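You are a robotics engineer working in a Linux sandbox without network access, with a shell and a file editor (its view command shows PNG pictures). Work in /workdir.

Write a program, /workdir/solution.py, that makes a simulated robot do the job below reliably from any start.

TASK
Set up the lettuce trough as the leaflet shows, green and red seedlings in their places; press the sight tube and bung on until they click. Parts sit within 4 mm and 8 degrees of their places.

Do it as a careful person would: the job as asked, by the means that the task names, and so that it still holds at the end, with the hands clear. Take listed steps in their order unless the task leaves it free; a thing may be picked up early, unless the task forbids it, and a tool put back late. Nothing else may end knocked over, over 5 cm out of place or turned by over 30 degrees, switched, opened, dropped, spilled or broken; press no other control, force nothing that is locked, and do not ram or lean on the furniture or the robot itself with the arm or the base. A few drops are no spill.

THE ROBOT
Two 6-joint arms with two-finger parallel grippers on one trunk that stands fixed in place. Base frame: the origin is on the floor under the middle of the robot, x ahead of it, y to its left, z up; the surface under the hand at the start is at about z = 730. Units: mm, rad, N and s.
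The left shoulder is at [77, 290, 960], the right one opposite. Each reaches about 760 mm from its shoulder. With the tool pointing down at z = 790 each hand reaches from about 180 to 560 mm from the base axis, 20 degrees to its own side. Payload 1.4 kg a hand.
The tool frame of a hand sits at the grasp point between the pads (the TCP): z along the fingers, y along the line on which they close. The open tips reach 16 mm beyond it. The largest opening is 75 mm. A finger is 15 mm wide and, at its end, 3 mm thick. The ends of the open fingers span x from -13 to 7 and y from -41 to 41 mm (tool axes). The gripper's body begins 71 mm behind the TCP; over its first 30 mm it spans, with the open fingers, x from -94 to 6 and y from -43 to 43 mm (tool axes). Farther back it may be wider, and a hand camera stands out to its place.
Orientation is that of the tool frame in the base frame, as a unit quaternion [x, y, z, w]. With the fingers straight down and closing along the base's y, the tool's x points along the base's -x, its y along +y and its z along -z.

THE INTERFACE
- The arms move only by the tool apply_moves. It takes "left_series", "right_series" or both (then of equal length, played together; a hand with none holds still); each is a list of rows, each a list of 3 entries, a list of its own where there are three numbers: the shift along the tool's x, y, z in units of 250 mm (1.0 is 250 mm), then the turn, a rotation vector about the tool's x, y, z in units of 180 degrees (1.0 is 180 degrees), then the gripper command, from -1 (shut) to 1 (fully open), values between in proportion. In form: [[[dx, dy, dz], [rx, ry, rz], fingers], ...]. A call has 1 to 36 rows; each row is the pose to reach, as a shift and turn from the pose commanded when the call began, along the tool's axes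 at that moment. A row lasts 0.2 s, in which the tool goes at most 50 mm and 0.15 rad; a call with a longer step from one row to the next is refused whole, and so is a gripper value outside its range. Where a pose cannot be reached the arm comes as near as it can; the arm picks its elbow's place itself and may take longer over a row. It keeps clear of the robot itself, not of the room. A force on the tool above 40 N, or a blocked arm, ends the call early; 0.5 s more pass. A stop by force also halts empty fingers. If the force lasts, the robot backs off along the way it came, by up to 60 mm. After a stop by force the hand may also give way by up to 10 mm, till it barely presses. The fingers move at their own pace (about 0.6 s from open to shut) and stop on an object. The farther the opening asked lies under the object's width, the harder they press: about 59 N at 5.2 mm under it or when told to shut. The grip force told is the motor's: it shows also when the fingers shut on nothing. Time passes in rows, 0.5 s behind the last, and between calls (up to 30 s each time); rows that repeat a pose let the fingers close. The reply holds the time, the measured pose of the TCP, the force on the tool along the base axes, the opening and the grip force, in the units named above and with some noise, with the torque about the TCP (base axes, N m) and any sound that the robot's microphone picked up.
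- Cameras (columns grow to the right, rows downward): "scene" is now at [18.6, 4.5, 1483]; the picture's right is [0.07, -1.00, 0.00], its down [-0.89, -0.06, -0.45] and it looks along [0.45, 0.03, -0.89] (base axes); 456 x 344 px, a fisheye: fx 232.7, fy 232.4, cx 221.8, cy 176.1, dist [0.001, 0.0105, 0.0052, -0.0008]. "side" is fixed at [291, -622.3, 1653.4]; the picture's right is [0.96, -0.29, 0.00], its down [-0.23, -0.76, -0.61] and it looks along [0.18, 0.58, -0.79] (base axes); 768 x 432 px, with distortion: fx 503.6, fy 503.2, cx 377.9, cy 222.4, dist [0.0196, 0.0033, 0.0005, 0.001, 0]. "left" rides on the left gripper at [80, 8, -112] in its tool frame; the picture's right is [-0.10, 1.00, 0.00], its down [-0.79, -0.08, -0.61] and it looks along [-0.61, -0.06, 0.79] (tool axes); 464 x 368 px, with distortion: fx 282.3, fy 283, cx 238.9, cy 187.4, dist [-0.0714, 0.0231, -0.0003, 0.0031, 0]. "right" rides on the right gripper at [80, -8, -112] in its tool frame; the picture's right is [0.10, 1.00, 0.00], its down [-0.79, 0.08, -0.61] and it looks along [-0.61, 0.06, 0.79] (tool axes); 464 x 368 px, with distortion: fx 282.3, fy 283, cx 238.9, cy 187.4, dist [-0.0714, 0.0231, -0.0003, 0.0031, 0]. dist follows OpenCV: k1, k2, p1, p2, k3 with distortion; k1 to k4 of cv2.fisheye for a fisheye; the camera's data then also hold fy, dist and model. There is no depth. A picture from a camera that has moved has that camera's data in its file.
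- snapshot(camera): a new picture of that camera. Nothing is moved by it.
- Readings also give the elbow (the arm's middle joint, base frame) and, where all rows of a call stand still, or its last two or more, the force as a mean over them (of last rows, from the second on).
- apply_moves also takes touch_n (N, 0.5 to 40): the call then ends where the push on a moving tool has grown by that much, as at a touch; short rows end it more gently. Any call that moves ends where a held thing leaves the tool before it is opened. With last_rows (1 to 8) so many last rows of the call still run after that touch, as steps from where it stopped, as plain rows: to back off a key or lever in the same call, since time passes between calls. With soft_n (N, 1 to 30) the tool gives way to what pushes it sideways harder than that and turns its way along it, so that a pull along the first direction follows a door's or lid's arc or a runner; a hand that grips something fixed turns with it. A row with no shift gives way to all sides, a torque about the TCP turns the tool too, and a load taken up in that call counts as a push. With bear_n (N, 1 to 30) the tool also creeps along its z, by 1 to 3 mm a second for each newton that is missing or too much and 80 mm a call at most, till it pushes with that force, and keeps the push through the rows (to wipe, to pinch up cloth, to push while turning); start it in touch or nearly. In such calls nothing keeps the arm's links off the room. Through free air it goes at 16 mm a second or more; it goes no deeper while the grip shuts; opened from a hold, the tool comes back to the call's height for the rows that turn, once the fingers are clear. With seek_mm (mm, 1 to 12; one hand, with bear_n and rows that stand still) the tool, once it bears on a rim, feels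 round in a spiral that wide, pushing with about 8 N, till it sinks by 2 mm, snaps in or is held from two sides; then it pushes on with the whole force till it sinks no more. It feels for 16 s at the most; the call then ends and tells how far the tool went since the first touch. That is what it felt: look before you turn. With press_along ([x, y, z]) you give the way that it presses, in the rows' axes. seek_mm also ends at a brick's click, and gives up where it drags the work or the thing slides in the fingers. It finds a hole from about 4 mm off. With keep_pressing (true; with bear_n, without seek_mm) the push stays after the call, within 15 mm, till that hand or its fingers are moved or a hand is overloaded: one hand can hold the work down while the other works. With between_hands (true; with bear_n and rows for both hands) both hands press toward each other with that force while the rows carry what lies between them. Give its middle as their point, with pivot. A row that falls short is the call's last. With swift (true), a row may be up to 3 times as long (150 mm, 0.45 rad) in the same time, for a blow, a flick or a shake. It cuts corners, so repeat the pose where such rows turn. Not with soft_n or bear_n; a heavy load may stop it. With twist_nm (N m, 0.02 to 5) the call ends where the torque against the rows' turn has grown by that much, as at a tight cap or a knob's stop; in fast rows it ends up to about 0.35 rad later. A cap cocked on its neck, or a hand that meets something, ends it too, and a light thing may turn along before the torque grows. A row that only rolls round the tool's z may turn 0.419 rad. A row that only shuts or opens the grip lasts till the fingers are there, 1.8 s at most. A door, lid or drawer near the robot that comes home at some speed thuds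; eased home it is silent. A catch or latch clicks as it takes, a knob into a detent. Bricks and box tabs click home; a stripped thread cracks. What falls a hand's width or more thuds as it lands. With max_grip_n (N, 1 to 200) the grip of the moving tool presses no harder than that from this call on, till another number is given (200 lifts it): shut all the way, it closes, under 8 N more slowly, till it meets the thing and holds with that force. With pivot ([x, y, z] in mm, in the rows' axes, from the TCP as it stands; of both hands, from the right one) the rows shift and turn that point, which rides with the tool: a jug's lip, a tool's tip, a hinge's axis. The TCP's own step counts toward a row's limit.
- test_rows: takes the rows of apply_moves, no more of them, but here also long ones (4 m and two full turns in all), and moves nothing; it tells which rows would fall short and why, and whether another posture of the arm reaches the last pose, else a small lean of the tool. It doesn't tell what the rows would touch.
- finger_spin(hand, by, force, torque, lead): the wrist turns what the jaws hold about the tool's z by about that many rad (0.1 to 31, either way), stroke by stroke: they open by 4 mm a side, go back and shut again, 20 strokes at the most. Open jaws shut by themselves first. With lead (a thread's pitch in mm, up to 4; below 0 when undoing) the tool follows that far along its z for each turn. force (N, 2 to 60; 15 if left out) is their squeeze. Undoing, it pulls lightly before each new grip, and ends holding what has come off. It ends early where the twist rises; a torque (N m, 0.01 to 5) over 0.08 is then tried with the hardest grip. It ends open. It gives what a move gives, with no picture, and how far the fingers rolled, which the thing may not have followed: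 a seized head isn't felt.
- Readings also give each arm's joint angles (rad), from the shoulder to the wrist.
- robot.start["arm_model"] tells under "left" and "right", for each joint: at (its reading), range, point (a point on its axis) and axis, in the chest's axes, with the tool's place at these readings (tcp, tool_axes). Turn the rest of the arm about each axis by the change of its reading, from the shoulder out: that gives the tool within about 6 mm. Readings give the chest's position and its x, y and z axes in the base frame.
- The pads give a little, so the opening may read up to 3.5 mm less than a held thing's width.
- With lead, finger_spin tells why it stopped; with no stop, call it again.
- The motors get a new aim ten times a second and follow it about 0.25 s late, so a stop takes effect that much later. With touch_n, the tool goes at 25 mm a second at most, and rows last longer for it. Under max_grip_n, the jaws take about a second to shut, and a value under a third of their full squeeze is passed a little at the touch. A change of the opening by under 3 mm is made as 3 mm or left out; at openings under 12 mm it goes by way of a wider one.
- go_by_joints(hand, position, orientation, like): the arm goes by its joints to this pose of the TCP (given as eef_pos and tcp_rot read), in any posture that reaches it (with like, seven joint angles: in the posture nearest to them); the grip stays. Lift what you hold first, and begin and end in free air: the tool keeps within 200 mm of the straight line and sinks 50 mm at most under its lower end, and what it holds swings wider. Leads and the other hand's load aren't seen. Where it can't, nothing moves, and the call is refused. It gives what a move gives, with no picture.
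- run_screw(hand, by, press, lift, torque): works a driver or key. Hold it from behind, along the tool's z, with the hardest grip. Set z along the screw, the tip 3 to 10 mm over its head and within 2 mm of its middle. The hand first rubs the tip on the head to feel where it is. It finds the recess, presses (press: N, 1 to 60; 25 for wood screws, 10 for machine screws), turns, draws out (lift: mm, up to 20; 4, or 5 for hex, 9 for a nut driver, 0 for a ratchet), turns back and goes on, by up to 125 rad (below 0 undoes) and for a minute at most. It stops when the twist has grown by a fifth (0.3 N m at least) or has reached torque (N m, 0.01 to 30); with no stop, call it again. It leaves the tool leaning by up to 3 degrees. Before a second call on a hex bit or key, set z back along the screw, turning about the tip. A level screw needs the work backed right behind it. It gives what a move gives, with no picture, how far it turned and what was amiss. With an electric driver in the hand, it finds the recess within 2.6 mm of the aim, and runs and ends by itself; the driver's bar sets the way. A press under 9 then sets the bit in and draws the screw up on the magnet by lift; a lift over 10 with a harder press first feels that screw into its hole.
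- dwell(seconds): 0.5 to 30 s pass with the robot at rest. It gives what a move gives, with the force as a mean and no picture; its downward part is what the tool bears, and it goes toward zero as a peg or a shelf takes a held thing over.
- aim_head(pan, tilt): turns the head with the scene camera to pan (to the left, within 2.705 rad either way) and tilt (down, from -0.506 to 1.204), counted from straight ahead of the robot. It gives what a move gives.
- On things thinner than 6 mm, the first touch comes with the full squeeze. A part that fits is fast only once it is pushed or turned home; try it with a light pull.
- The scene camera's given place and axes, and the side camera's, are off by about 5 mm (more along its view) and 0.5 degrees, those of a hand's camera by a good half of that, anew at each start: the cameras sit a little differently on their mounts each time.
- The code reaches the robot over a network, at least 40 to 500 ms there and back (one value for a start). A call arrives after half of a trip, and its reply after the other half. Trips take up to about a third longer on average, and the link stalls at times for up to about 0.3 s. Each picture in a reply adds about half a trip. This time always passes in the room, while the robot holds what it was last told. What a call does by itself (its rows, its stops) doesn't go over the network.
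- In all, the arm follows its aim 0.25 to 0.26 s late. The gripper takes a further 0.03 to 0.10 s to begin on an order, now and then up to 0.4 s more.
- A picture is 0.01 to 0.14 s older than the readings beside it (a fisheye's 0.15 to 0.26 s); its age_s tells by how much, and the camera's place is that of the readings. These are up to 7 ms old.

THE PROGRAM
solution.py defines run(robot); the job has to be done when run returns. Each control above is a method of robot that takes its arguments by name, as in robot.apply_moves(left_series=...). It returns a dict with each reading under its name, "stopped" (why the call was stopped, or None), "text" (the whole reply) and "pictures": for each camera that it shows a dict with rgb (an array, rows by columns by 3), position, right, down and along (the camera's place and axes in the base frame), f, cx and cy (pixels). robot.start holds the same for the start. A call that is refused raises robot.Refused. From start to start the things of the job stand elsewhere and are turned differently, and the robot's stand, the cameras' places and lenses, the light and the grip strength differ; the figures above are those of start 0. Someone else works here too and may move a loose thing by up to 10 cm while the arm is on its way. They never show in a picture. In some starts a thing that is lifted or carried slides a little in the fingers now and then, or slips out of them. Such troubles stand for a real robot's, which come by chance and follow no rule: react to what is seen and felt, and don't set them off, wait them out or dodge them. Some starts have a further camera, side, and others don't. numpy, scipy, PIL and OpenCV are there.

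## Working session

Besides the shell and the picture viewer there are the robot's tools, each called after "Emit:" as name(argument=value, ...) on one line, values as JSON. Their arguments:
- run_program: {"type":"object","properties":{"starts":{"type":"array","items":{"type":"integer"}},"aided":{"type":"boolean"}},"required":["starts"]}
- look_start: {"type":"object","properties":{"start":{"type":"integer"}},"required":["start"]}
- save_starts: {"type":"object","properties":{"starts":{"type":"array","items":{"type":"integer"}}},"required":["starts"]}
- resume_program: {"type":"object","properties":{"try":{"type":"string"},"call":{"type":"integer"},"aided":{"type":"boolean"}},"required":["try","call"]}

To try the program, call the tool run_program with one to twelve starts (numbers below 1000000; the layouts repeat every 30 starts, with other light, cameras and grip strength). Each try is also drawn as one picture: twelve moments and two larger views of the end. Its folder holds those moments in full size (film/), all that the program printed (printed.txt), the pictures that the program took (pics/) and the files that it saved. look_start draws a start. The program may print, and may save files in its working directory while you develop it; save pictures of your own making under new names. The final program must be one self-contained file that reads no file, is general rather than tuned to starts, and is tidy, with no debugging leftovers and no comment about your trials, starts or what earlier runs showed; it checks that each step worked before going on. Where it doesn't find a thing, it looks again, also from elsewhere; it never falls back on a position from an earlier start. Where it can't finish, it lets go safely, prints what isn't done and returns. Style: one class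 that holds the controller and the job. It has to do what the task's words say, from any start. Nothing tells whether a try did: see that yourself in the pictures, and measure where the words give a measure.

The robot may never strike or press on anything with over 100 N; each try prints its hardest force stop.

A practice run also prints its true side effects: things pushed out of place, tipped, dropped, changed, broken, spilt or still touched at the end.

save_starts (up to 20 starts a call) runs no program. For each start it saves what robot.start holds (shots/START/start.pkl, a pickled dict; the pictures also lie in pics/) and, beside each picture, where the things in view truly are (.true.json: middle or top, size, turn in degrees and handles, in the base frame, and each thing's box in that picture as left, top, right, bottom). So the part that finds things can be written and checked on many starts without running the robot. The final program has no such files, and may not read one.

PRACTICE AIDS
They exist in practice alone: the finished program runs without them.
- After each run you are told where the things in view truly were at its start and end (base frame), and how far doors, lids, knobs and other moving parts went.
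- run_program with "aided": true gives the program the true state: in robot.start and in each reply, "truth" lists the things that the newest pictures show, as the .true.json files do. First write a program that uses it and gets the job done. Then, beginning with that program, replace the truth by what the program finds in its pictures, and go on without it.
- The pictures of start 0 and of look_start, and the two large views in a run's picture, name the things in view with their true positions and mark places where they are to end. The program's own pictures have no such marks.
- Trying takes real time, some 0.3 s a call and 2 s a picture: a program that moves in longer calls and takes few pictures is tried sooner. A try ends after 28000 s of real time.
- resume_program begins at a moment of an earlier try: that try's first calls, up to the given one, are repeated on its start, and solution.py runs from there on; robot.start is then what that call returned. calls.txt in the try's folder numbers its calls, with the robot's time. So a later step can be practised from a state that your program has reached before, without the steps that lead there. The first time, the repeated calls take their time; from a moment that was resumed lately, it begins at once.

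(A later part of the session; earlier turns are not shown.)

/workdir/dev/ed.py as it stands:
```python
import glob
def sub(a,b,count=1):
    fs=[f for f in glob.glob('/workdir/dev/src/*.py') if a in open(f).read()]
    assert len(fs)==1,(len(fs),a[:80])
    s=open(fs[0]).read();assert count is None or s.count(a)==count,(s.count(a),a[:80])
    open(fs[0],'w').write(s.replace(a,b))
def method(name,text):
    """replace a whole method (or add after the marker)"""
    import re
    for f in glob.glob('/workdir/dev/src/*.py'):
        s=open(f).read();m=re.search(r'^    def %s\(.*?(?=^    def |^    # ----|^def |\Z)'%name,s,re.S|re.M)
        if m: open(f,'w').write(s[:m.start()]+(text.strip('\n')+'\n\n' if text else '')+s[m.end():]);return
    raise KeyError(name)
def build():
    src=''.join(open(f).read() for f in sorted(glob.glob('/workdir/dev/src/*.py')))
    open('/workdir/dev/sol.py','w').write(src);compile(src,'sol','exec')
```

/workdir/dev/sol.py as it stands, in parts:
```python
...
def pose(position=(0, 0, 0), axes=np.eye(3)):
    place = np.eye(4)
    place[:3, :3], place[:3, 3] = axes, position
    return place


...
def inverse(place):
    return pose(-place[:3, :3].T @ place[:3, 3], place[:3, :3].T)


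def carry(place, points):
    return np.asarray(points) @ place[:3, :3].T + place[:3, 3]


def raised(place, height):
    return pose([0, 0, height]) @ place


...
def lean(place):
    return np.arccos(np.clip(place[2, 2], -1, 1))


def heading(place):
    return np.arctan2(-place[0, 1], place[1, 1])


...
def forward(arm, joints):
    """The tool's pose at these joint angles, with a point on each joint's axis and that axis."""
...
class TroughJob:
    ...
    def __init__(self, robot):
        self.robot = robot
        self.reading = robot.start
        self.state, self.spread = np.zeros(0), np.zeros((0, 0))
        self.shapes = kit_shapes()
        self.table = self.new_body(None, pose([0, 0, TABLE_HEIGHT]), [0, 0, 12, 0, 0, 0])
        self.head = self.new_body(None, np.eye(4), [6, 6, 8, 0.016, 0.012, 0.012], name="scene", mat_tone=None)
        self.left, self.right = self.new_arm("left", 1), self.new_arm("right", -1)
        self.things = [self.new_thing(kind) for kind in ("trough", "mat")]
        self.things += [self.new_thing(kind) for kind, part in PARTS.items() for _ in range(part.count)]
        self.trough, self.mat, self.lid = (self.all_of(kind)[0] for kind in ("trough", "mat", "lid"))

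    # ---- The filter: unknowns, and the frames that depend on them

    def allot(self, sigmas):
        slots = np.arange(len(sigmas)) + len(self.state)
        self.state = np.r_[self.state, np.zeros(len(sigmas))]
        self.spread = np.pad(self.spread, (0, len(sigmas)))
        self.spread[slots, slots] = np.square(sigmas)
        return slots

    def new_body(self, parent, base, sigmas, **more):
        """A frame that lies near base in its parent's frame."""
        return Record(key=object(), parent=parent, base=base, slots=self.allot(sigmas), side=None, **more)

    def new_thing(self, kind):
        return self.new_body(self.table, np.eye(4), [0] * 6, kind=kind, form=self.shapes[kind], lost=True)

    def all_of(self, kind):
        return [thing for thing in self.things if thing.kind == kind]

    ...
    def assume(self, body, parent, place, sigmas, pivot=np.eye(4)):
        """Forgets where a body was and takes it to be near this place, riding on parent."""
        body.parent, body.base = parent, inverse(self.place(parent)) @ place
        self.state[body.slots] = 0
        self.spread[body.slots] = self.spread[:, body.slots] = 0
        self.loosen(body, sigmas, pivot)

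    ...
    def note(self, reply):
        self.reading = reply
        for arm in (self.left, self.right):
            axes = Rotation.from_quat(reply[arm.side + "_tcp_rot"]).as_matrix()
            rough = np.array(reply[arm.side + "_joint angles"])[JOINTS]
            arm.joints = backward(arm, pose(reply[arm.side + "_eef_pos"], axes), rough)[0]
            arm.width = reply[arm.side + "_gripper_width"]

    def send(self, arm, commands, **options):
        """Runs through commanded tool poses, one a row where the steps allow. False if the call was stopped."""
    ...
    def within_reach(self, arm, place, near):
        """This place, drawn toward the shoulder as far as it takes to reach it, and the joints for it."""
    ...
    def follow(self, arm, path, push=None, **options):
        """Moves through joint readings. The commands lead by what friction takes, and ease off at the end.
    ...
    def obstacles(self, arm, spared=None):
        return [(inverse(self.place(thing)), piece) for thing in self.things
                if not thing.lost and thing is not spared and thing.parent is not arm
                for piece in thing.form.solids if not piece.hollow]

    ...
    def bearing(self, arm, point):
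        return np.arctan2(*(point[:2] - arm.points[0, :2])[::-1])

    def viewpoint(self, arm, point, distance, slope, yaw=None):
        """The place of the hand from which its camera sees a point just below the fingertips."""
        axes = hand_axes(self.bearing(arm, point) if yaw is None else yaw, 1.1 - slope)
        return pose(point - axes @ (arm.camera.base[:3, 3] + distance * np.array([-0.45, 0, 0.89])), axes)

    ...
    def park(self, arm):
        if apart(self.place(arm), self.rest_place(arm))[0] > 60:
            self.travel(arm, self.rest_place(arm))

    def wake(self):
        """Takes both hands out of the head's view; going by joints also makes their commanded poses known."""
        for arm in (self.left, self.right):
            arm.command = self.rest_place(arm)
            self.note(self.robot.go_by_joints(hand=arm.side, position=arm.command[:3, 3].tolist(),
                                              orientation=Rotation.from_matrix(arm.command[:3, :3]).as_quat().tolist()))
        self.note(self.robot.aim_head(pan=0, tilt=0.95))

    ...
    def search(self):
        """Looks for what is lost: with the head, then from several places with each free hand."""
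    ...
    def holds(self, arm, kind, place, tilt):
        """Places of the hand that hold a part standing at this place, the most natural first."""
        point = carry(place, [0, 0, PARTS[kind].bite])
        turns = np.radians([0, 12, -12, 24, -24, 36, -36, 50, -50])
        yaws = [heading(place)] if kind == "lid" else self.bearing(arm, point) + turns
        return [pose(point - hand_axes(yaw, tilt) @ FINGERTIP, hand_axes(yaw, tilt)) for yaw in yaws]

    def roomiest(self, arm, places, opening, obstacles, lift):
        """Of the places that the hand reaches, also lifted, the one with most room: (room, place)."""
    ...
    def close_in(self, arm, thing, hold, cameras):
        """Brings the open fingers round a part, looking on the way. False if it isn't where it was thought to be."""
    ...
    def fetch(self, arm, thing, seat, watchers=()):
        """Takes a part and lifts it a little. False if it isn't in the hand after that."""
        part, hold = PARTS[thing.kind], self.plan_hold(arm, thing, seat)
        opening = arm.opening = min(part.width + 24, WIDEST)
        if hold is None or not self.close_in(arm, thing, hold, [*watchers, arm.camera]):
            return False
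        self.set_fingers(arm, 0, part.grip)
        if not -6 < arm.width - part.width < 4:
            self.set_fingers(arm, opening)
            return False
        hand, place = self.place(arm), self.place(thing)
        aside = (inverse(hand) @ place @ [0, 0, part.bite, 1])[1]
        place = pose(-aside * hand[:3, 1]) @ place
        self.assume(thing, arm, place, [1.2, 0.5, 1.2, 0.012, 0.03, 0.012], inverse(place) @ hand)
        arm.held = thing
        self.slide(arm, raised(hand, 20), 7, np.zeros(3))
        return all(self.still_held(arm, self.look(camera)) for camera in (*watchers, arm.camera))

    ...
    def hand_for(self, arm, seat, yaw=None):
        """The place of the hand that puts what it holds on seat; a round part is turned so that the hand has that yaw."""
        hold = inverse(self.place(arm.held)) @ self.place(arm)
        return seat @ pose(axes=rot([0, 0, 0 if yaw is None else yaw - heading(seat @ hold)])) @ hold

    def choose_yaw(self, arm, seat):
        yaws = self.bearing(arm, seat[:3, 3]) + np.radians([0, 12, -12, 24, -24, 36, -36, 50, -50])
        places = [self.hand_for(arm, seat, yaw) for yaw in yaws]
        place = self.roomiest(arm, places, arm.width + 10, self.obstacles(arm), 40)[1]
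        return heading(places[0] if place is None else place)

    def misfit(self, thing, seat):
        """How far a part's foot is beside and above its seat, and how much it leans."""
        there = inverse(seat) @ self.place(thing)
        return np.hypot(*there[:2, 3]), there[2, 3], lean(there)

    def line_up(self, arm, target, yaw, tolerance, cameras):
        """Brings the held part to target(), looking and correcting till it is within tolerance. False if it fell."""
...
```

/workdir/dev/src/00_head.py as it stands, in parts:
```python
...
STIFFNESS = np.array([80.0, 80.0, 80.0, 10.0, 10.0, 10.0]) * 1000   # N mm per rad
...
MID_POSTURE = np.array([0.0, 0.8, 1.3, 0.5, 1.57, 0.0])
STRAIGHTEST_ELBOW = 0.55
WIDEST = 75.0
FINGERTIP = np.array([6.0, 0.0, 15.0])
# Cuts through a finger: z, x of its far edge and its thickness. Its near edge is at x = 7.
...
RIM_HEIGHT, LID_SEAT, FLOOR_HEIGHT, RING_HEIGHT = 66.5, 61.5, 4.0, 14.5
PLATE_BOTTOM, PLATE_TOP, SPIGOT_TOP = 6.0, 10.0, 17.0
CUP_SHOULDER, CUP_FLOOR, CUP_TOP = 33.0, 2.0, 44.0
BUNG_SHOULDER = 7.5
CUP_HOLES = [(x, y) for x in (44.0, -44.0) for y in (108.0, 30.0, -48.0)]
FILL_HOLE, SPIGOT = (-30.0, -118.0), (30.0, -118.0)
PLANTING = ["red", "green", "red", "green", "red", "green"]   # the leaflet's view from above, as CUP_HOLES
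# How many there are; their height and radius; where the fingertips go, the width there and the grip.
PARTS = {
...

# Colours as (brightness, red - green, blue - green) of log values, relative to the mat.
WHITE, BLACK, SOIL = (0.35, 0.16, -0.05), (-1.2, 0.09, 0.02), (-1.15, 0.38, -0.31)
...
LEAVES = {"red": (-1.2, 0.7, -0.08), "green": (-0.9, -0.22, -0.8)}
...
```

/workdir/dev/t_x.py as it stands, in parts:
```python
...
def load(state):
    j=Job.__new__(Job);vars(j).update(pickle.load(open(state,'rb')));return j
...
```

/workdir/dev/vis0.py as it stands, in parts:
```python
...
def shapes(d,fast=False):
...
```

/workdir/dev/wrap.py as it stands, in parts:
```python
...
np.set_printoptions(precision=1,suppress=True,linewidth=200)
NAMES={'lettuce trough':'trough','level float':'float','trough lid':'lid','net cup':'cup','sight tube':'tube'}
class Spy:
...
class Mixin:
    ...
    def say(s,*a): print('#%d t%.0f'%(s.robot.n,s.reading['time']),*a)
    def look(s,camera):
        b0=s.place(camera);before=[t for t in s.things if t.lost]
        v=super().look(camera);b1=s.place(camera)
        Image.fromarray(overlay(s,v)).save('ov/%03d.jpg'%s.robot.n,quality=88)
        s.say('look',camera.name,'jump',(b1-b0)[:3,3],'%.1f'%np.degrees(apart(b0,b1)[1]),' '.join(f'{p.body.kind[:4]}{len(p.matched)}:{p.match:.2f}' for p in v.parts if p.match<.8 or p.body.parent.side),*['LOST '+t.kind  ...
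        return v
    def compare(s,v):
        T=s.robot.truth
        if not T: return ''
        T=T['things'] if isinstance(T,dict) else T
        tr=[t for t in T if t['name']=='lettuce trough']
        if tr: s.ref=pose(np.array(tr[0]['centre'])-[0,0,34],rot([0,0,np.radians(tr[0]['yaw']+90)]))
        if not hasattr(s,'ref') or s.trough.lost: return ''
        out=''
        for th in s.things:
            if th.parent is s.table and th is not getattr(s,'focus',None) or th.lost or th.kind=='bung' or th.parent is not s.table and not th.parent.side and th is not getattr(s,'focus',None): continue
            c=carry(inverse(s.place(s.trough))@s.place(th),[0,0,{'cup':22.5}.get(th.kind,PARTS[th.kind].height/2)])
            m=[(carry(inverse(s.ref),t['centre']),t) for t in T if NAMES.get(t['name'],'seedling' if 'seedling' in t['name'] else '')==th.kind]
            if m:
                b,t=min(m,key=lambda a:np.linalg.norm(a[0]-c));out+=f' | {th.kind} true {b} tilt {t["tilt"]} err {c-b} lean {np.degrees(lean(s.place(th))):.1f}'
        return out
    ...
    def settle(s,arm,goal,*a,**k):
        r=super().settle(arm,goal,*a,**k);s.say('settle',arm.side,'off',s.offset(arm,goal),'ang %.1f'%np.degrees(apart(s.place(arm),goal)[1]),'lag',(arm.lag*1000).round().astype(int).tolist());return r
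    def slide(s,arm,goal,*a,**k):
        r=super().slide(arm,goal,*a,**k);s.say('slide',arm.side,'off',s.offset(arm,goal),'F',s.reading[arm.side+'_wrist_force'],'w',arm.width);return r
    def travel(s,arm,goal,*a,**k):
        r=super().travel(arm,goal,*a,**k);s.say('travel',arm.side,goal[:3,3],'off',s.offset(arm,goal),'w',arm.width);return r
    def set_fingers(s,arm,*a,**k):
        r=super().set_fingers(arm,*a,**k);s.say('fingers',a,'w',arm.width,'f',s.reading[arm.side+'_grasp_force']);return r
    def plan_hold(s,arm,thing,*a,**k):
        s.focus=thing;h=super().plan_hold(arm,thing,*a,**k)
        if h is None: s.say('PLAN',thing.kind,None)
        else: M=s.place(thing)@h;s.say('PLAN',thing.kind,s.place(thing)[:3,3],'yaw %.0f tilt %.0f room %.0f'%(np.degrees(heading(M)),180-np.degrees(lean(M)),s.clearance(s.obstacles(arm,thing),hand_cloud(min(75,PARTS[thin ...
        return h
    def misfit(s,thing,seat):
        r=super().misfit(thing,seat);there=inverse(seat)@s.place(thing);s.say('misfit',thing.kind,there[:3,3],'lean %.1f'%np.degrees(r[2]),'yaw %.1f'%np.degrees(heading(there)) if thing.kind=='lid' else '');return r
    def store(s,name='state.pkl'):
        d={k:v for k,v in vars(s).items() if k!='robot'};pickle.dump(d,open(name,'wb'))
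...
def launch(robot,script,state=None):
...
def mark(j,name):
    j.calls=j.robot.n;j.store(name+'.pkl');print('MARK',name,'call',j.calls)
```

```bash
cd /workdir/dev; python3 - <<'E'
import pickle
d=pickle.load(open('/workdir/runs/020_start8/log.pkl','rb'))
r=d['log'][2][2];print([k for k in r]);print({k:r[k] for k in r if 'hear' in k or 'sound' in k})
E
python3 - <<'E'
import re
from ed import *
s=open('/workdir/dev/src/00_head.py').read()
a=s.index("# How many there are;");b=s.index("# Colours as")
s=s[:a]+'''# Taking: the fingertips hover, then go to the height bite, where the part has that width.
# Placing: with its foot at entry above the seat a part meets its opening; at release it is let go.
FIELDS = "count height radius weight hover bite width grip entry release tolerance".split()
PARTS = {kind: Record(**dict(zip(FIELDS, values))) for kind, values in {
    "float": (1, 88, 13, 0.1, 45, 62, 6, 40, 10.5, 0, 1.2),
    "lid": (1, 33, 82, 2.6, 62, 14, 70, 200, 27, 0, 1.5),
    "cup": (6, 44, 25, 0.1, 35, 28, 50, 10, 33, 7, 2.5),
    "seedling": (6, 77, 16, 0.1, 58, 33, 32, 6, 42, 12, 2.5),
    "bung": (1, 20, 18, 0.1, 35, 10.5, 36, 200, 7.5, 0, 1.0),
    "tube": (1, 45, 13, 0.1, 40, 22, 25, 45, 7, 0, 1.0)}.items()}
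PRESSES = [(6, 12), (17,), (21,), (25, 29, 33, 33)]   # N, row by row; each group is followed by listening

'''+s[b:]
s=s.replace("BUNG_SHOULDER = 7.5\n","BUNG_SHOULDER, TUBE_SEAT = 7.5, 11.0\n")
open('/workdir/dev/src/00_head.py','w').write(s)
sub('''        self.trough, self.mat, self.lid = (self.all_of(kind)[0] for kind in ("trough", "mat", "lid"))
''','''        self.trough, self.mat, self.lid = (self.all_of(kind)[0] for kind in ("trough", "mat", "lid"))
        self.seats = self.leaflet_steps()
        self.snapped = False

    def leaflet_steps(self):
        def seat(kind, parent, spot, colour=None):
            return Record(kind=kind, parent=parent, spot=np.array(spot), colour=colour, thing=None)
        cup_foot = PLATE_TOP - CUP_SHOULDER
        planting = sorted(zip(CUP_HOLES, PLANTING), key=lambda pair: -pair[0][0] - pair[0][1])
        return [seat("float", self.trough, (*SPIGOT, FLOOR_HEIGHT)), seat("lid", self.trough, (0, 0, LID_SEAT)),
                *[seat("cup", self.lid, (*hole, cup_foot)) for hole in CUP_HOLES[2::-1] + CUP_HOLES[:2:-1]],
                *[seat("seedling", self.lid, (*hole, cup_foot + CUP_FLOOR), colour) for hole, colour in planting],
                seat("bung", self.lid, (*FILL_HOLE, PLATE_TOP - BUNG_SHOULDER)),
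                seat("tube", self.lid, (*SPIGOT, TUBE_SEAT))]
''')
sub('''        self.reading = reply
''','''        self.reading = reply
        self.snapped |= any(line.startswith("heard") and ("snap" in line or "click" in line)
                            for line in reply["text"].splitlines())
''')
method('fetch','''
    def fetch(self, arm, thing, hold, cameras, colour):
        """Takes a part and lifts it a little. False if it isn't in the hand after that."""
        part = PARTS[thing.kind]
        opening = arm.opening = min(part.width + 24, WIDEST)
        if not self.close_in(arm, thing, hold, cameras) or colour not in (None, self.colour_of(thing)):
            return False
        self.set_fingers(arm, 0, part.grip)
        if not -6 < arm.width - part.width < 4:
            self.set_fingers(arm, opening)
            return False
        hand, place = self.place(arm), self.place(thing)
        aside = (inverse(hand) @ place @ [0, 0, part.bite, 1])[1]
        place = pose(-aside * hand[:3, 1]) @ place
        self.assume(thing, arm, place, [1.2, 0.5, 1.2, 0.012, 0.03, 0.012], inverse(place) @ hand)
        arm.held = thing
        self.slide(arm, raised(hand, 25), 7, np.zeros(3) if thing is self.lid else None)
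        return self.still_held(arm, cameras)
''')
method('still_held','''
    def still_held(self, arm, cameras):
        thing = arm.held
        for camera in cameras:
            self.look(camera)
        if arm.width > max(PARTS[thing.kind].width - 6, 2) and not thing.lost:
            return True
        self.assume(thing, self.table, self.place(thing), [0] * 6)
        thing.lost, arm.held = True, None
        return False
''')
method('choose_yaw','''
    def choose_yaw(self, arm, place):
        yaws = self.bearing(arm, place[:3, 3]) + TURNS
        places = [self.hand_for(arm, place, yaw) for yaw in yaws]
        best = self.roomiest(arm, places, arm.width + 10, self.obstacles(arm), 40)[1]
        return heading(places[0] if best is None else best)

    def seat_place(self, seat, height=0.0):
        return self.place(seat.parent) @ pose(seat.spot + [0, 0, height])
''')
sub('''        turns = np.radians([0, 12, -12, 24, -24, 36, -36, 50, -50])
''','')
sub("self.bearing(arm, point) + turns","self.bearing(arm, point) + TURNS")
sub("STRAIGHTEST_ELBOW = 0.55\n","STRAIGHTEST_ELBOW = 0.55\nTURNS = np.radians([0, 12, -12, 24, -24, 36, -36, 50, -50])   # of a hand, away from its arm's line\n")
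method('misfit','''
    def misfit(self, thing, seat):
        """How far a part's foot is beside and above its seat, and how much it leans."""
        there = inverse(self.seat_place(seat)) @ self.place(thing)
        return np.hypot(*there[:2, 3]), there[2, 3], lean(there)
''')
method('line_up','''
    def line_up(self, arm, seat, height, yaw, cameras):
        """Brings the held part exactly over its seat, looking and correcting. False if it fell."""
        for attempt in range(6):
            if not self.still_held(arm, cameras):
                return False
            beside, above, _ = self.misfit(arm.held, seat)
            if beside < PARTS[seat.kind].tolerance + 0.2 * attempt and -3 < above - height < 6 or attempt == 5:
                return True
            self.settle(arm, self.hand_for(arm, self.seat_place(seat, height), yaw))
''')
method('rub_in','''
    def rub_in(self, arm, seat, yaw):
        """Spirals the held part in on its seat under a light push, so that it drops in where it fits."""
        height, path = self.misfit(arm.held, seat)[1] - 1, [arm.joints]
        for share in np.linspace(0, 1, 33):
            reach, angle = 5.5 * min(0.5 + 8 * share, 1.1 * (1 - share)), 8 * np.pi * share
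            place = self.seat_place(seat, height) @ pose([reach * np.cos(angle), reach * np.sin(angle), 0])
            path.append(self.within_reach(arm, self.hand_for(arm, place, yaw), path[-1])[1])
        self.follow(arm, path[1:], np.array([0, 0, -1.5]))

    def lower(self, arm, seat, yaw, cameras):
        """Lowers the held part into its opening. False if it doesn't get in, or fell."""
        part = PARTS[seat.kind]
        for attempt in range(6):
            if attempt % 2:
                self.rub_in(arm, seat, yaw)
            elif self.line_up(arm, seat, part.entry + 5, yaw, cameras):
                self.slide(arm, self.hand_for(arm, self.seat_place(seat, part.release), yaw), 7, np.zeros(3))
            if not arm.held or not self.still_held(arm, cameras):
                return False
            beside, above, tilt = self.misfit(arm.held, seat)
            if above < part.release + (6 if part.release else 2 if seat.kind == "lid" else 4.5) and beside < 5:
                return True
        return False

    def press_home(self, arm):
        """Pushes the held part straight down, harder and harder, till it clicks."""
        joints, force, self.snapped = arm.joints, 0, False
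        tool, points, axes = forward(arm, joints)
        give = np.cross(axes, carry(tool, FINGERTIP) - points) @ [0, 0, -1] / STIFFNESS
        for forces in PRESSES:
            force = forces[-1] * self.send(arm, [forward(arm, joints + give * force)[0] for force in forces])
            if self.snapped or not force:
                break
        if force:
            self.send(arm, [forward(arm, joints + give * force)[0] for force in np.linspace(force, 0, 6)[1:]])
        return self.snapped
''')
method('let_go','''
    def let_go(self, arm, parent, place, sigmas):
        """Opens the fingers and lifts the hand clear; the part is then expected at this place, riding on parent."""
        thing, part, arm.held = arm.held, PARTS[arm.held.kind], None
        self.set_fingers(arm, min(arm.width + 14, WIDEST), part.grip)
        self.assume(thing, parent, place, sigmas)
        self.slide(arm, raised(self.place(arm), part.height - part.bite + 18))
        arm.opening = min(part.width + 30, WIDEST)
''')
method('drop_in','''
    # ---- The job

    def colour_of(self, thing):
        return max(thing.votes, key=thing.votes.get)

    def choose_part(self, seat):
        """A loose part for this seat, with an arm and a hold for it; the parts nearest to the robot come first."""
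        loose = [thing for thing in self.all_of(seat.kind) if not thing.lost and thing.parent is self.table
                 and seat.colour in (None, self.colour_of(thing))]
        for thing in sorted(loose, key=lambda thing: np.hypot(*self.place(thing)[:2, 3])):
            arms = [self.left, self.right] if self.place(thing)[1, 3] > -100 else [self.right, self.left]
            for arm in arms:
                hold = self.plan_hold(arm, thing, self.seat_place(seat, PARTS[seat.kind].release))
                if hold is not None:
                    return thing, arm, hold
        return None, None, None

    def install(self, seat):
        """One attempt at a step of the leaflet."""
        thing, arm, hold = self.choose_part(seat)
        if thing is None:
            return
        part, other, cameras = PARTS[seat.kind], self.left if arm is self.right else self.right, [arm.camera]
        if thing is self.lid:
            other.opening, cameras = WIDEST, [other.camera, arm.camera]
            corner = carry(self.place(self.trough), [20, other.sign * 110, 70])
            self.travel(other, self.viewpoint(other, corner, 280, 0.6, -0.7 * other.sign))
        else:
            self.park(other)
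        if not self.fetch(arm, thing, hold, cameras, seat.colour):
            return
        yaw = None if thing is self.lid else self.choose_yaw(arm, self.seat_place(seat, part.release))
        self.travel(arm, self.hand_for(arm, self.seat_place(seat, max(part.entry + 18, 38)), yaw))
        done = self.lower(arm, seat, yaw, cameras)
        if done and seat.kind in ("bung", "tube"):
            done = self.press_home(arm)
        if arm.held:
            sigmas = [0.7, 0.7, 1, 0.004, 0.004, 0.004] if thing is self.lid else [1, 1, 1.5, 0.03, 0.03, 0]
            self.let_go(arm, seat.parent, self.seat_place(seat) if done else self.place(thing), sigmas)
            views = [self.look(camera) for camera in cameras]
            beside, above, tilt = self.misfit(thing, seat)
            if done and not thing.lost and max(beside, abs(above)) < 4 and tilt < 0.13:
                seat.thing = thing

    def run(self):
        self.wake()
        for seat in self.seats:
            for _ in range(4):
                if seat.thing is None:
                    self.search()
                    self.install(seat)
            if seat.thing is None:
                print("not done:", seat.kind)
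                break
        for arm in (self.left, self.right):
            self.park(arm)
''')
sub('''kind=kind, form=self.shapes[kind], lost=True)''','''kind=kind, form=self.shapes[kind], lost=True,
                             votes=dict.fromkeys(LEAVES, 0.0))''')
build()
s=open('wrap.py').read()
s=s.replace("there=inverse(seat)@s.place(thing);s.say('misfit'","there=inverse(s.seat_place(seat))@s.place(thing);s.say('misfit'")
s=s.replace("    def store(s","""    def install(s,seat):
        k=[i for i,x in enumerate(s.seats) if x is seat][0];s.say('==== STEP',k,seat.kind,seat.colour,seat.spot);mark(s,'s%02d_%03d'%(k,s.robot.n))
        super().install(seat);s.say('==== END',k,'OK' if seat.thing else 'FAILED')
    def store(s""")
s=s.replace("'sight tube':'tube'}","'sight tube':'tube','filler bung':'bung'}").replace(" or th.kind=='bung'","")
open('wrap.py','w').write(s)
E
cat > /workdir/solution.py <<'E'
import sys
sys.path.insert(0,'/workdir/dev')
from wrap import *
def run(robot): launch(robot,lambda j:j.run())
E
cp /workdir/solution.py /workdir/dev/stub.py
```

```text
['stopped', 'text', 'time', 'left_eef_pos', 'left_tcp_rot', 'left_wrist_force', 'left_ft_torque', 'left_gripper_width', 'left_grasp_force', 'left_joint angles', 'left_elbow', 'right_eef_pos', 'right_tcp_rot', 'right_wrist_force', 'right_ft_torque', 'right_gripper_width', 'right_grasp_force', 'right_joint angles', 'right_elbow', "left joints allow a turn about the tool's z of", 'chest position', 'chest axes', 'head pan, tilt', 'heard', 'stops so far', 'stopped in row 1 (left hand)', 'truth', 'pictures']
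{'heard': 'snap'}
```

Emit:
run_program(starts=[0,1], aided=true)

```text
start 0: the program ran to its end; ended at 114 s after 48 calls; force stops 0; side effects: none; picture: runs/021_start0/film.png
truly, at the start (base frame, mm): lettuce trough middle [488.0, 30.0, 773.0], turned -90.0 degrees; level float middle [645.0, -205.0, 783.0], turned -90.0 degrees; trough lid middle [662.0, 30.0, 755.0], turned -90.0 degrees; net cup middle [465.0, 265.0, 761.0], turned -90.0 degrees; green lettuce seedling middle [465.0, -280.0, 777.0], turned -90.0 degrees; net cup middle [465.0, 340.0, 761.0], turned -90.0 degrees; red lettuce seedling middle [465.0, -205.0, 777.0], turned -40.0 degrees; net cup middle [465.0, 415.0, 761.0], turned -90.0 degrees; green lettuce seedling middle [545.0, -280.0, 777.0], turned 10.0 degrees; net cup middle [545.0, 265.0, 761.0], turned -90.0 degrees; red lettuce seedling middle [465.0, -355.0, 777.0], turned 60.0 degrees; net cup middle [545.0, 340.0, 761.0], turned -90.0 degrees; green lettuce seedling middle [545.0, -355.0, 777.0], turned 110.0 degrees; net cup middle [545.0, 415.0, 761.0], turned -90.0 degrees; red lettuce seedling middle [545.0, -205.0, 777.0], turned 160.0 degrees; sight tube middle [645.0, -280.0, 762.0], turned -90.0 degrees
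truly, at the end (base frame, mm): lettuce trough middle [488.0, 30.0, 773.0], turned -90.0 degrees; level float middle [516.0, -88.0, 787.0], turned -75.0 degrees; trough lid middle [662.0, 30.0, 755.0], turned -90.0 degrees; net cup middle [465.0, 265.0, 761.0], turned -90.0 degrees; green lettuce seedling middle [465.0, -280.0, 777.0], turned -90.0 degrees; net cup middle [465.0, 340.0, 761.0], turned -90.0 degrees; red lettuce seedling middle [465.0, -205.0, 777.0], turned -40.0 degrees; net cup middle [465.0, 415.0, 761.0], turned -90.0 degrees; green lettuce seedling middle [545.0, -280.0, 777.0], turned 10.0 degrees; net cup middle [545.0, 265.0, 761.0], turned -90.0 degrees; red lettuce seedling middle [465.0, -355.0, 777.0], turned 60.0 degrees; net cup middle [545.0, 340.0, 761.0], turned -90.0 degrees; green lettuce seedling middle [545.0, -355.0, 777.0], turned 110.0 degrees; net cup middle [545.0, 415.0, 761.0], turned -90.0 degrees; red lettuce seedling middle [545.0, -205.0, 777.0], turned 160.0 degrees; sight tube middle [645.0, -280.0, 762.0], turned -90.0 degrees
1 t75 misfit float [-2.6 -1.1  6.4] lean 0.6 
#32 t78 settle right off [-0.5 -0.   0.7] ang 0.4 lag [[-6, -25, -16, -15, -12, -11], [8, 25, 10, 15, 13, 11]]
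#33 t78 look right jump [0.1 0.5 0. ] 0.1 floa50:0.96  | float true [  30. -118.   63.] tilt 1 err [-0.2  0.2  1.2] lean 0.3
#33 t78 misfit float [-0.   0.1 16.2] lean 0.3 
#34 t81 slide right off [ 1.   0.  11.4] F [-3.0, -0.7, 4.9] w 4.8
#35 t81 look right jump [0.3 0.  0.4] 0.2 trou105:0.79 floa48:0.94  | float true [  32. -117.   59.] tilt 1 err [-0.6 -0.2  1.1] lean 0.5
#35 t81 misfit float [ 1.8  0.8 12.1] lean 0.5 
#35 t81 misfit float [ 1.8  0.8 12.1] lean 0.5 
#37 t89 look right jump [ 0.4 -0.   0.2] 0.1 trou96:0.78 floa41:0.95  | float true [  28. -119.   51.] tilt 0 err [-0.3 -0.1  1.8] lean 0.6
#37 t89 misfit float [-2.7 -1.3  4.8] lean 0.6 
#38 t89 look right jump [0.1 0.  0.1] 0.0 trou96:0.78 floa41:0.93  | float true [  28. -119.   51.] tilt 0 err [-0.2 -0.1  1.8] lean 0.6
#38 t89 misfit float [-2.6 -1.3  4.8] lean 0.6 
#39 t92 settle right off [-0.7 -0.3 -1.4] ang 0.3 lag [[-6, -25, -16, -14, -14, -11], [8, 24, 8, 15, 13, 11]]
#40 t92 look right jump [ 0.1  0.1 -0. ] 0.1 floa48:0.96  | float true [  30. -119.   61.] tilt 1 err [-0.3  0.2  1.1] lean 0.2
#40 t92 misfit float [-0.4 -0.9 14.1] lean 0.2 
#41 t95 slide right off [ 0.2 -0.1 11.1] F [-3.2, -0.9, 5.4] w 4.8
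#42 t95 look right jump [0.4 0.6 0.6] 0.1 trou107:0.79 floa48:0.94  | float true [  31. -117.   59.] tilt 1 err [-0.1 -0.3  0.9] lean 0.4
#42 t95 misfit float [ 1.2  0.9 11.9] lean 0.4 
#42 t95 misfit float [ 1.2  0.9 11.9] lean 0.4 
#44 t103 look right jump [ 0.4  0.3 -0.2] 0.1 trou97:0.69 floa43:0.93  | float true [  28. -119.   52.] tilt 0 err [-0.2  0.2  1.3] lean 0.9
#44 t103 misfit float [-2.7 -1.2  5.3] lean 0.9 
#45 t105 fingers (18.8, 40) w 18.8 f 0.0
#46 t107 slide right off [-1.7 -0.  -2.6] F [0.5, -0.5, -1.2] w 18.8
#47 t107 look right jump [ 0.2  0.1 -0.2] 0.0   | float true [  28. -118.   48.] tilt 0 err [-2.1 -1.8  3.3] lean 1.4
#47 t107 misfit float [-3.1 -1.4  3.4] lean 1.4 
#47 t107 ==== END 0 FAILED
#47 t107 ==== STEP 0 float None [  30. -118.    4.]
MARK s00_047 call 47
#47 t107 ==== END 0 FAILED
#47 t107 ==== STEP 0 float None [  30. -118.    4.]
MARK s00_047 call 47
#47 t107 ==== END 0 FAILED
#47 t107 ==== STEP 0 float None [  30. -118.    4.]
MARK s00_047 call 47
#47 t107 ==== END 0 FAILED
not done: float
#48 t114 travel right [ 260.  -450.   977.9] off [-0.   1.4 -1.1] w 35.8
real 131 sim 114 calls 48

start 1: the program ran to its end; ended at 1248 s after 544 calls; force stops 0; side effects: none; picture: runs/021_start1/film.png
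truly, at the start (base frame, mm): lettuce trough middle [478.0, 32.0, 773.0], turned -90.0 degrees; level float middle [634.0, -204.0, 783.0], turned -90.0 degrees; trough lid middle [652.0, 31.0, 755.0], turned -90.0 degrees; net cup middle [456.0, 267.0, 761.0], turned -90.0 degrees; green lettuce seedling middle [453.0, -278.0, 777.0], turned -90.0 degrees; net cup middle [456.0, 342.0, 761.0], turned -90.0 degrees; red lettuce seedling middle [454.0, -203.0, 777.0], turned -40.0 degrees; net cup middle [456.0, 417.0, 761.0], turned -90.0 degrees; green lettuce seedling middle [533.0, -279.0, 777.0], turned 10.0 degrees; net cup middle [536.0, 266.0, 761.0], turned -90.0 degrees; red lettuce seedling middle [453.0, -353.0, 777.0], turned 60.0 degrees; net cup middle [536.0, 341.0, 761.0], turned -90.0 degrees; green lettuce seedling middle [533.0, -354.0, 777.0], turned 110.0 degrees; net cup middle [536.0, 416.0, 761.0], turned -90.0 degrees; red lettuce seedling middle [534.0, -204.0, 777.0], turned 160.0 degrees; sight tube middle [633.0, -279.0, 762.0], turned -90.0 degrees
truly, at the end (base frame, mm): lettuce trough middle [477.0, 32.0, 773.0], turned -90.0 degrees; level float middle [508.0, -86.0, 787.0], turned -75.0 degrees; trough lid middle [476.0, 33.0, 816.0], turned -90.0 degrees; net cup middle [521.0, -15.0, 798.0], turned -169.0 degrees; green lettuce seedling middle [519.0, 63.0, 818.0], turned -55.0 degrees; net cup middle [519.0, 64.0, 798.0], turned -132.0 degrees; red lettuce seedling middle [490.0, 166.0, 828.0], turned 48.0 degrees; net cup middle [432.0, -15.0, 798.0], turned -146.0 degrees; green lettuce seedling middle [434.0, 141.0, 818.0], turned 55.0 degrees; net cup middle [523.0, 138.0, 829.0], turned -96.0 degrees; red lettuce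 seedling middle [432.0, 63.0, 818.0], turned 111.0 degrees; net cup middle [432.0, 64.0, 798.0], turned -162.0 degrees; green lettuce seedling middle [432.0, -16.0, 818.0], turned 152.0 degrees; net cup middle [432.0, 141.0, 798.0], turned -127.0 degrees; red lettuce seedling middle [522.0, -15.0, 818.0], turned 178.0 degrees; sight tube middle [506.0, -85.0, 834.0], turned -68.0 degrees
 t1210 misfit tube [ 2.   6.  39.5] lean 1.0 
#526 t1213 settle right off [ 0.8  0.3 -0.5] ang 0.3 lag [[-10, -37, -16, -19, -11, -15], [10, 16, 13, 10, 24, 10]]
#527 t1213 look right jump [ 0.6 -0.6  0.6] 0.2 trou20:0.40 seed6:0.33 seed5:0.60 seed4:0.00 tube28:0.93  | tube true [  29. -120.  108.] tilt 1 err [ 1.9  1.3 -1.1] lean 0.2
#527 t1213 misfit tube [ 1.2 -0.5 12.1] lean 0.2 
#528 t1216 settle right off [1.3 1.  2.5] ang 0.3 lag [[-10, -37, -16, -22, -11, -15], [10, 16, 17, 10, 25, 10]]
#529 t1216 look right jump [-0.2  0.9  0.1] 0.1 trou20:0.40 seed6:0.33 seed5:0.60 seed4:0.50 tube28:0.93  | tube true [  29. -116.  111.] tilt 1 err [ 1.2  0.4 -1.4] lean 0.3
#529 t1216 misfit tube [ 0.6  2.7 14.9] lean 0.4 
#530 t1219 settle right off [ 0.2 -0.3 -0.4] ang 0.3 lag [[-9, -37, -16, -19, -11, -14], [10, 16, 15, 10, 27, 10]]
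#531 t1219 look right jump [ 1.  -0.3  0.2] 0.2 trou20:0.40 lid57:0.80 seed6:0.67 seed5:0.60 seed4:0.50 tube28:0.93  | tube true [  30. -120.  107.] tilt 1 err [ 1.1  0.9 -0.5] lean 0.3
#531 t1219 misfit tube [ 1.5 -0.8 11.7] lean 0.3 
#532 t1222 settle right off [-0.6  0.4 -1. ] ang 0.3 lag [[-9, -37, -16, -21, -11, -14], [9, 15, 16, 10, 26, 10]]
#533 t1222 look right jump [0.3 0.2 0.1] 0.2 trou21:0.33 lid61:0.79 seed6:0.17 seed5:0.60 seed4:0.50 tube28:0.93  | tube true [  28. -118.  107.] tilt 2 err [ 1.1  0.4 -0.8] lean 0.2
#533 t1222 misfit tube [-0.7  0.6 11.4] lean 0.1 
#534 t1224 slide right off [0.7 1.1 5.2] F [-1.4, -0.2, 0.7] w 23.1
#535 t1224 look right jump [ 0.4 -0.   0.3] 0.1 trou23:0.39 lid61:0.78 seed5:0.20 seed6:0.17 seed5:0.60 tube28:0.93  | tube true [  29. -118.  101.] tilt 1 err [ 1.4  1.1 -0.6] lean 0.4
#535 t1224 misfit tube [0.9 1.3 5.6] lean 0.5 
#535 t1224 misfit tube [0.9 1.3 5.6] lean 0.5 
#537 t1233 look right jump [0.1 0.7 0.3] 0.1 trou24:0.46 lid60:0.80 seed5:0.00 seed6:0.00 seed5:0.20 tube28:0.82  | tube true [  29. -119.   99.] tilt 2 err [ 1.1  0.6 -0.8] lean 0.5
#537 t1233 misfit tube [ 0.3 -0.4  3.4] lean 0.4 
   # 539 TEXT ['heard: snap']
#541 t1239 fingers (37.1, 45) w 37.0 f 0.1
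#542 t1241 slide right off [ 1.4 -1.1  0.7] F [2.5, 1.1, 0.3] w 37.0
#543 t1241 look right jump [-0.  -0.8 -0.3] 0.1 trou12:0.33 lid70:0.75 seed6:0.17 seed6:0.50 seed5:0.20  | tube true [  29. -117.   95.] tilt 0 err [ 1.  -0.9 -0.7] lean 0.2
#543 t1241 misfit tube [ 0.4  0.2 -0.5] lean 0.3 
#543 t1241 ==== END 15 OK
#544 t1248 travel right [ 260.  -450.   980.5] off [-1.2 -1.5 -3.3] w 55.1
real 1248 sim 1248 calls 544
```

```bash
cd /workdir; cat > dev/pl.sh <<'E'
#!/bin/bash
# pl.sh RUNDIRPREFIX from to
f=$(ls /workdir/runs/$1*/printed.txt)
awk -v a=$2 -v b=$3 '{if (match($0,/# ?[0-9]+/)) {n=substr($0,RSTART+1,RLENGTH-1)+0}; if (n>=a && n<=b && $1!="MARK") print}' $f | sed -e 's/ lag \[\[.*//' -e 's/ t[0-9]* / /' -e 's/  */ /g' | cut -c1-${4:-210}
E
chmod +x dev/pl.sh; grep -E "====|LOST|TEXT|adopt" runs/021_start1/printed.txt | cut -c1-150 | sed -n 18,200p
```

```text
#4 t4 adopt tube [ 641.  -271.   738.6] False
#8 t23 adopt tube [ 647.  -271.   737.5] False
#12 t32 adopt tube [ 647.  -273.   737.7] True
#12 t32 ==== STEP 0 float None [  30. -118.    4.]
#41 t83 ==== END 0 OK
#41 t83 ==== STEP 1 lid None [ 0.   0.  61.5]
#64 t121 ==== END 1 FAILED
#64 t121 ==== STEP 1 lid None [ 0.   0.  61.5]
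#112 t186 ==== END 1 OK
#112 t186 ==== STEP 2 cup None [ 44. -48. -23.]
#131 t229 ==== END 2 OK
#131 t229 ==== STEP 3 cup None [ 44.  30. -23.]
#147 t260 ==== END 3 OK
#147 t260 ==== STEP 4 cup None [ 44. 108. -23.]
#165 t292 ==== END 4 OK
#165 t292 ==== STEP 5 cup None [-44. -48. -23.]
#185 t330 ==== END 5 OK
#185 t330 ==== STEP 6 cup None [-44.  30. -23.]
#201 t364 ==== END 6 OK
#201 t364 ==== STEP 7 cup None [-44. 108. -23.]
#217 t395 ==== END 7 OK
#217 t395 ==== STEP 8 seedling red [ 44. 108. -21.]
#236 t441 look right jump [-0.1  1.5  0.3] 0.3 cup24:0.08 seed7:0.14 LOST cup  | seedling true [ 38. 102. 143.] tilt 6 err [  6.    7.5 -63.6] lean 0.
#236 t441 ==== END 8 OK
#240 t456 adopt cup [741.  179.  739.2] False
#240 t456 adopt cup [571.  419.  739.2] False
#242 t462 adopt cup [ 621.  -107.   739.2] False
#242 t462 adopt cup [781.  139.  739.2] False
#244 t467 adopt cup [661.  179.  739.2] False
#246 t472 adopt cup [643.  -99.  739.4] False
#248 t478 adopt cup [695.  341.  739.4] False
#248 t478 adopt cup [733.  343.  739.4] False
#250 t484 adopt cup [ 685.  -535.   739.6] False
#250 t484 adopt cup [777.  -61.  739.6] False
#252 t490 adopt cup [ 665.  -101.   739.5] False
#256 t508 ==== STEP 9 seedling green [ 44.  30. -21.]
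#282 t556 ==== END 9 OK
#286 t569 adopt cup [741.  179.  739.9] False
#286 t569 adopt cup [741.  179.  739.9] False
#288 t575 adopt cup [ 781. -377.  740.] False
#288 t575 adopt cup [ 633. -107.  740.] False
#288 t575 adopt cup [745. -65. 740.] False
#290 t580 adopt cup [659. 179. 740.] False
#294 t591 adopt cup [747.  341.  740.1] False
#294 t591 adopt cup [741.  341.  740.1] False
#294 t591 adopt cup [701.  339.  740.1] False
#296 t597 adopt cup [ 697.  -539.   740.2] False
#296 t597 adopt cup [ 701.  -541.   740.2] False
#301 t614 adopt cup [743.  -99.  740.1] False
#301 t614 adopt cup [579.  347.  740.1] False
#301 t614 adopt cup [699.  257.  740.1] False
#302 t621 ==== STEP 10 seedling green [-44. 108. -21.]
#318 t654 ==== END 10 OK
#322 t668 adopt cup [717.  185.  740.3] False
#322 t668 adopt cup [569.  419.  740.3] False
#322 t668 adopt cup [741.  179.  740.3] False
#324 t675 adopt cup [ 625.  -109.   740.3] False
#324 t675 adopt cup [753.  -61.  740.3] False
#324 t675 adopt cup [737.   59.  740.3] False
#328 t685 adopt cup [747.  -63.  740.4] False
#330 t690 adopt cup [763.  341.  740.4] False
#330 t690 adopt cup [703.  339.  740.4] False
#330 t690 adopt cup [701.  339.  740.4] False
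#332 t696 adopt cup [ 701.  -539.   740.5] False
#332 t696 adopt cup [781.  -61.  740.5] False
#332 t696 adopt cup [ 587.  -497.   740.5] False
#337 t714 adopt cup [621.  499.  740.4] False
#337 t714 adopt cup [ 731.  -101.   740.4] False
#338 t721 ==== STEP 11 seedling red [ 44. -48. -21.]
#357 t756 look right jump [0.9 0.9 1.4] 0.3 seed11:0.45 seed11:0.18 cup13:0.77 seed8:0.62 LOST seedling  | seedling true [ 45. -49.  97.] tilt 2 err [
#360 t762 ==== END 11 OK
#364 t776 adopt cup [731.  181.  740.4] False
#364 t776 adopt cup [569.  419.  740.4] False
#366 t782 adopt cup [ 781.  -377.   740.4] False
#366 t782 adopt cup [ 623.  -111.   740.4] False
#366 t782 adopt cup [739.  -67.  740.4] False
#368 t788 adopt cup [661.  181.  740.4] False
#370 t794 adopt cup [747.  -61.  740.5] False
#372 t800 adopt cup [759.  341.  740.5] False
#372 t800 adopt cup [725.  339.  740.5] False
#374 t806 adopt cup [ 671.  -529.   740.5] False
#374 t806 adopt cup [ 597.  -501.   740.5] False
#376 t814 adopt cup [639.  125.  740.5] True
#380 t832 ==== STEP 12 seedling red [-44.  30. -21.]
#389 t854 look right jump [-0.1  0.5  0.5] 0.2 cup10:0.20 trou31:0.26 mat92:0.79 seed5:0.40 seed30:0.70 seed4:0.75 seed5:0.60 LOST cup  | seedling tru
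#396 t865 ==== END 12 OK
#400 t879 adopt seedling [621.   77.  740.4] False
#400 t879 adopt cup [741.  179.  740.4] False
#402 t886 adopt cup [ 781.  -377.   740.4] False
#402 t886 adopt cup [ 641.  -105.   740.4] False
#402 t886 adopt cup [753.  -63.  740.4] False
#404 t892 adopt cup [659.  179.  740.4] False
#408 t904 adopt cup [761.  341.  740.5] False
#408 t904 adopt cup [707.  339.  740.5] False
#410 t911 adopt cup [ 667.  -529.   740.5] False
#412 t918 adopt cup [639.  125.  740.4] True
#416 t937 ==== STEP 13 seedling green [-44. -48. -21.]
#432 t968 look right jump [ 0.   0.8 -0. ] 0.2 cup14:0.21 trou37:0.24 seed4:0.00 seed5:0.40 seed4:0.50 seed4:0.25 seed5:0.20 LOST cup  | seedling true
#432 t968 ==== END 13 OK
#436 t982 adopt seedling [623.   77.  740.4] False
#436 t982 adopt cup [741.  179.  740.4] False
#438 t989 adopt cup [ 773.  -375.   740.4] False
#438 t989 adopt cup [ 633.  -105.   740.4] False
#438 t989 adopt cup [745.  -63.  740.4] False
#440 t995 adopt cup [659.  181.  740.4] False
#442 t1001 adopt cup [741.  -63.  740.4] False
#444 t1007 adopt cup [761.  341.  740.5] False
#444 t1007 adopt cup [711.  339.  740.5] False
#444 t1007 adopt cup [701.  339.  740.5] False
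#446 t1014 adopt cup [ 701.  -541.   740.5] False
#446 t1014 adopt cup [ 535.  -253.   740.5] False
#446 t1014 adopt cup [ 739.  -101.   740.5] False
#446 t1014 adopt cup [ 595.  -501.   740.5] False
#446 t1014 adopt cup [ 701.  -541.   740.5] False
#448 t1021 adopt cup [639.  125.  740.4] True
#452 t1040 ==== STEP 14 bung None [ -30.  -118.     2.5]
   # 489 TEXT ['heard: snap', 'stopped in row 4 (left hand): the arm was blocked; the commanded pose is now the measured one']
#492 t1111 ==== END 14 OK
#494 t1118 look scene jump [-0.1 -0.1  0. ] 0.0 cup13:0.31 trou37:0.27 bung13:0.69 tube7:0.43 LOST cup 
#496 t1125 adopt cup [555.  225.  740.4] False
#496 t1125 adopt cup [767.  497.  740.4] False
#496 t1125 adopt cup [781.   17.  740.4] False
#496 t1125 adopt cup [589.  219.  740.4] False
#498 t1132 adopt cup [ 745.  -371.   740.4] False
#498 t1132 adopt cup [ 621.  -109.   740.4] False
#498 t1132 adopt cup [781.  141.  740.4] False
#498 t1132 adopt cup [ 575.  -339.   740.4] False
#498 t1132 adopt cup [747.  -61.  740.4] False
#500 t1139 adopt cup [651.  385.  740.4] False
#500 t1139 adopt cup [687.  179.  740.4] False
#500 t1139 adopt cup [657.  187.  740.4] False
#502 t1144 adopt cup [ 637.  -103.   740.4] False
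#504 t1151 adopt cup [665.  343.  740.5] False
#504 t1151 adopt cup [513.  573.  740.5] False
#504 t1151 adopt cup [619.  341.  740.5] False
#504 t1151 adopt cup [599.  341.  740.5] False
#506 t1157 adopt cup [777.  -57.  740.5] False
#506 t1157 adopt cup [ 601.  -499.   740.5] False
#506 t1157 adopt cup [ 715.  -541.   740.5] False
#508 t1165 adopt cup [641.  125.  740.4] False
#508 t1165 adopt cup [ 621.  -299.   740.4] False
#508 t1165 adopt cup [535.  221.  740.4] False
#511 t1177 adopt cup [727.  -95.  740.4] False
#511 t1177 adopt cup [581.  423.  740.4] False
#511 t1177 adopt cup [621.  539.  740.4] False
#512 t1185 ==== STEP 15 tube None [  30. -118.   11.]
   # 539 TEXT ['heard: snap']
#543 t1241 ==== END 15 OK
```

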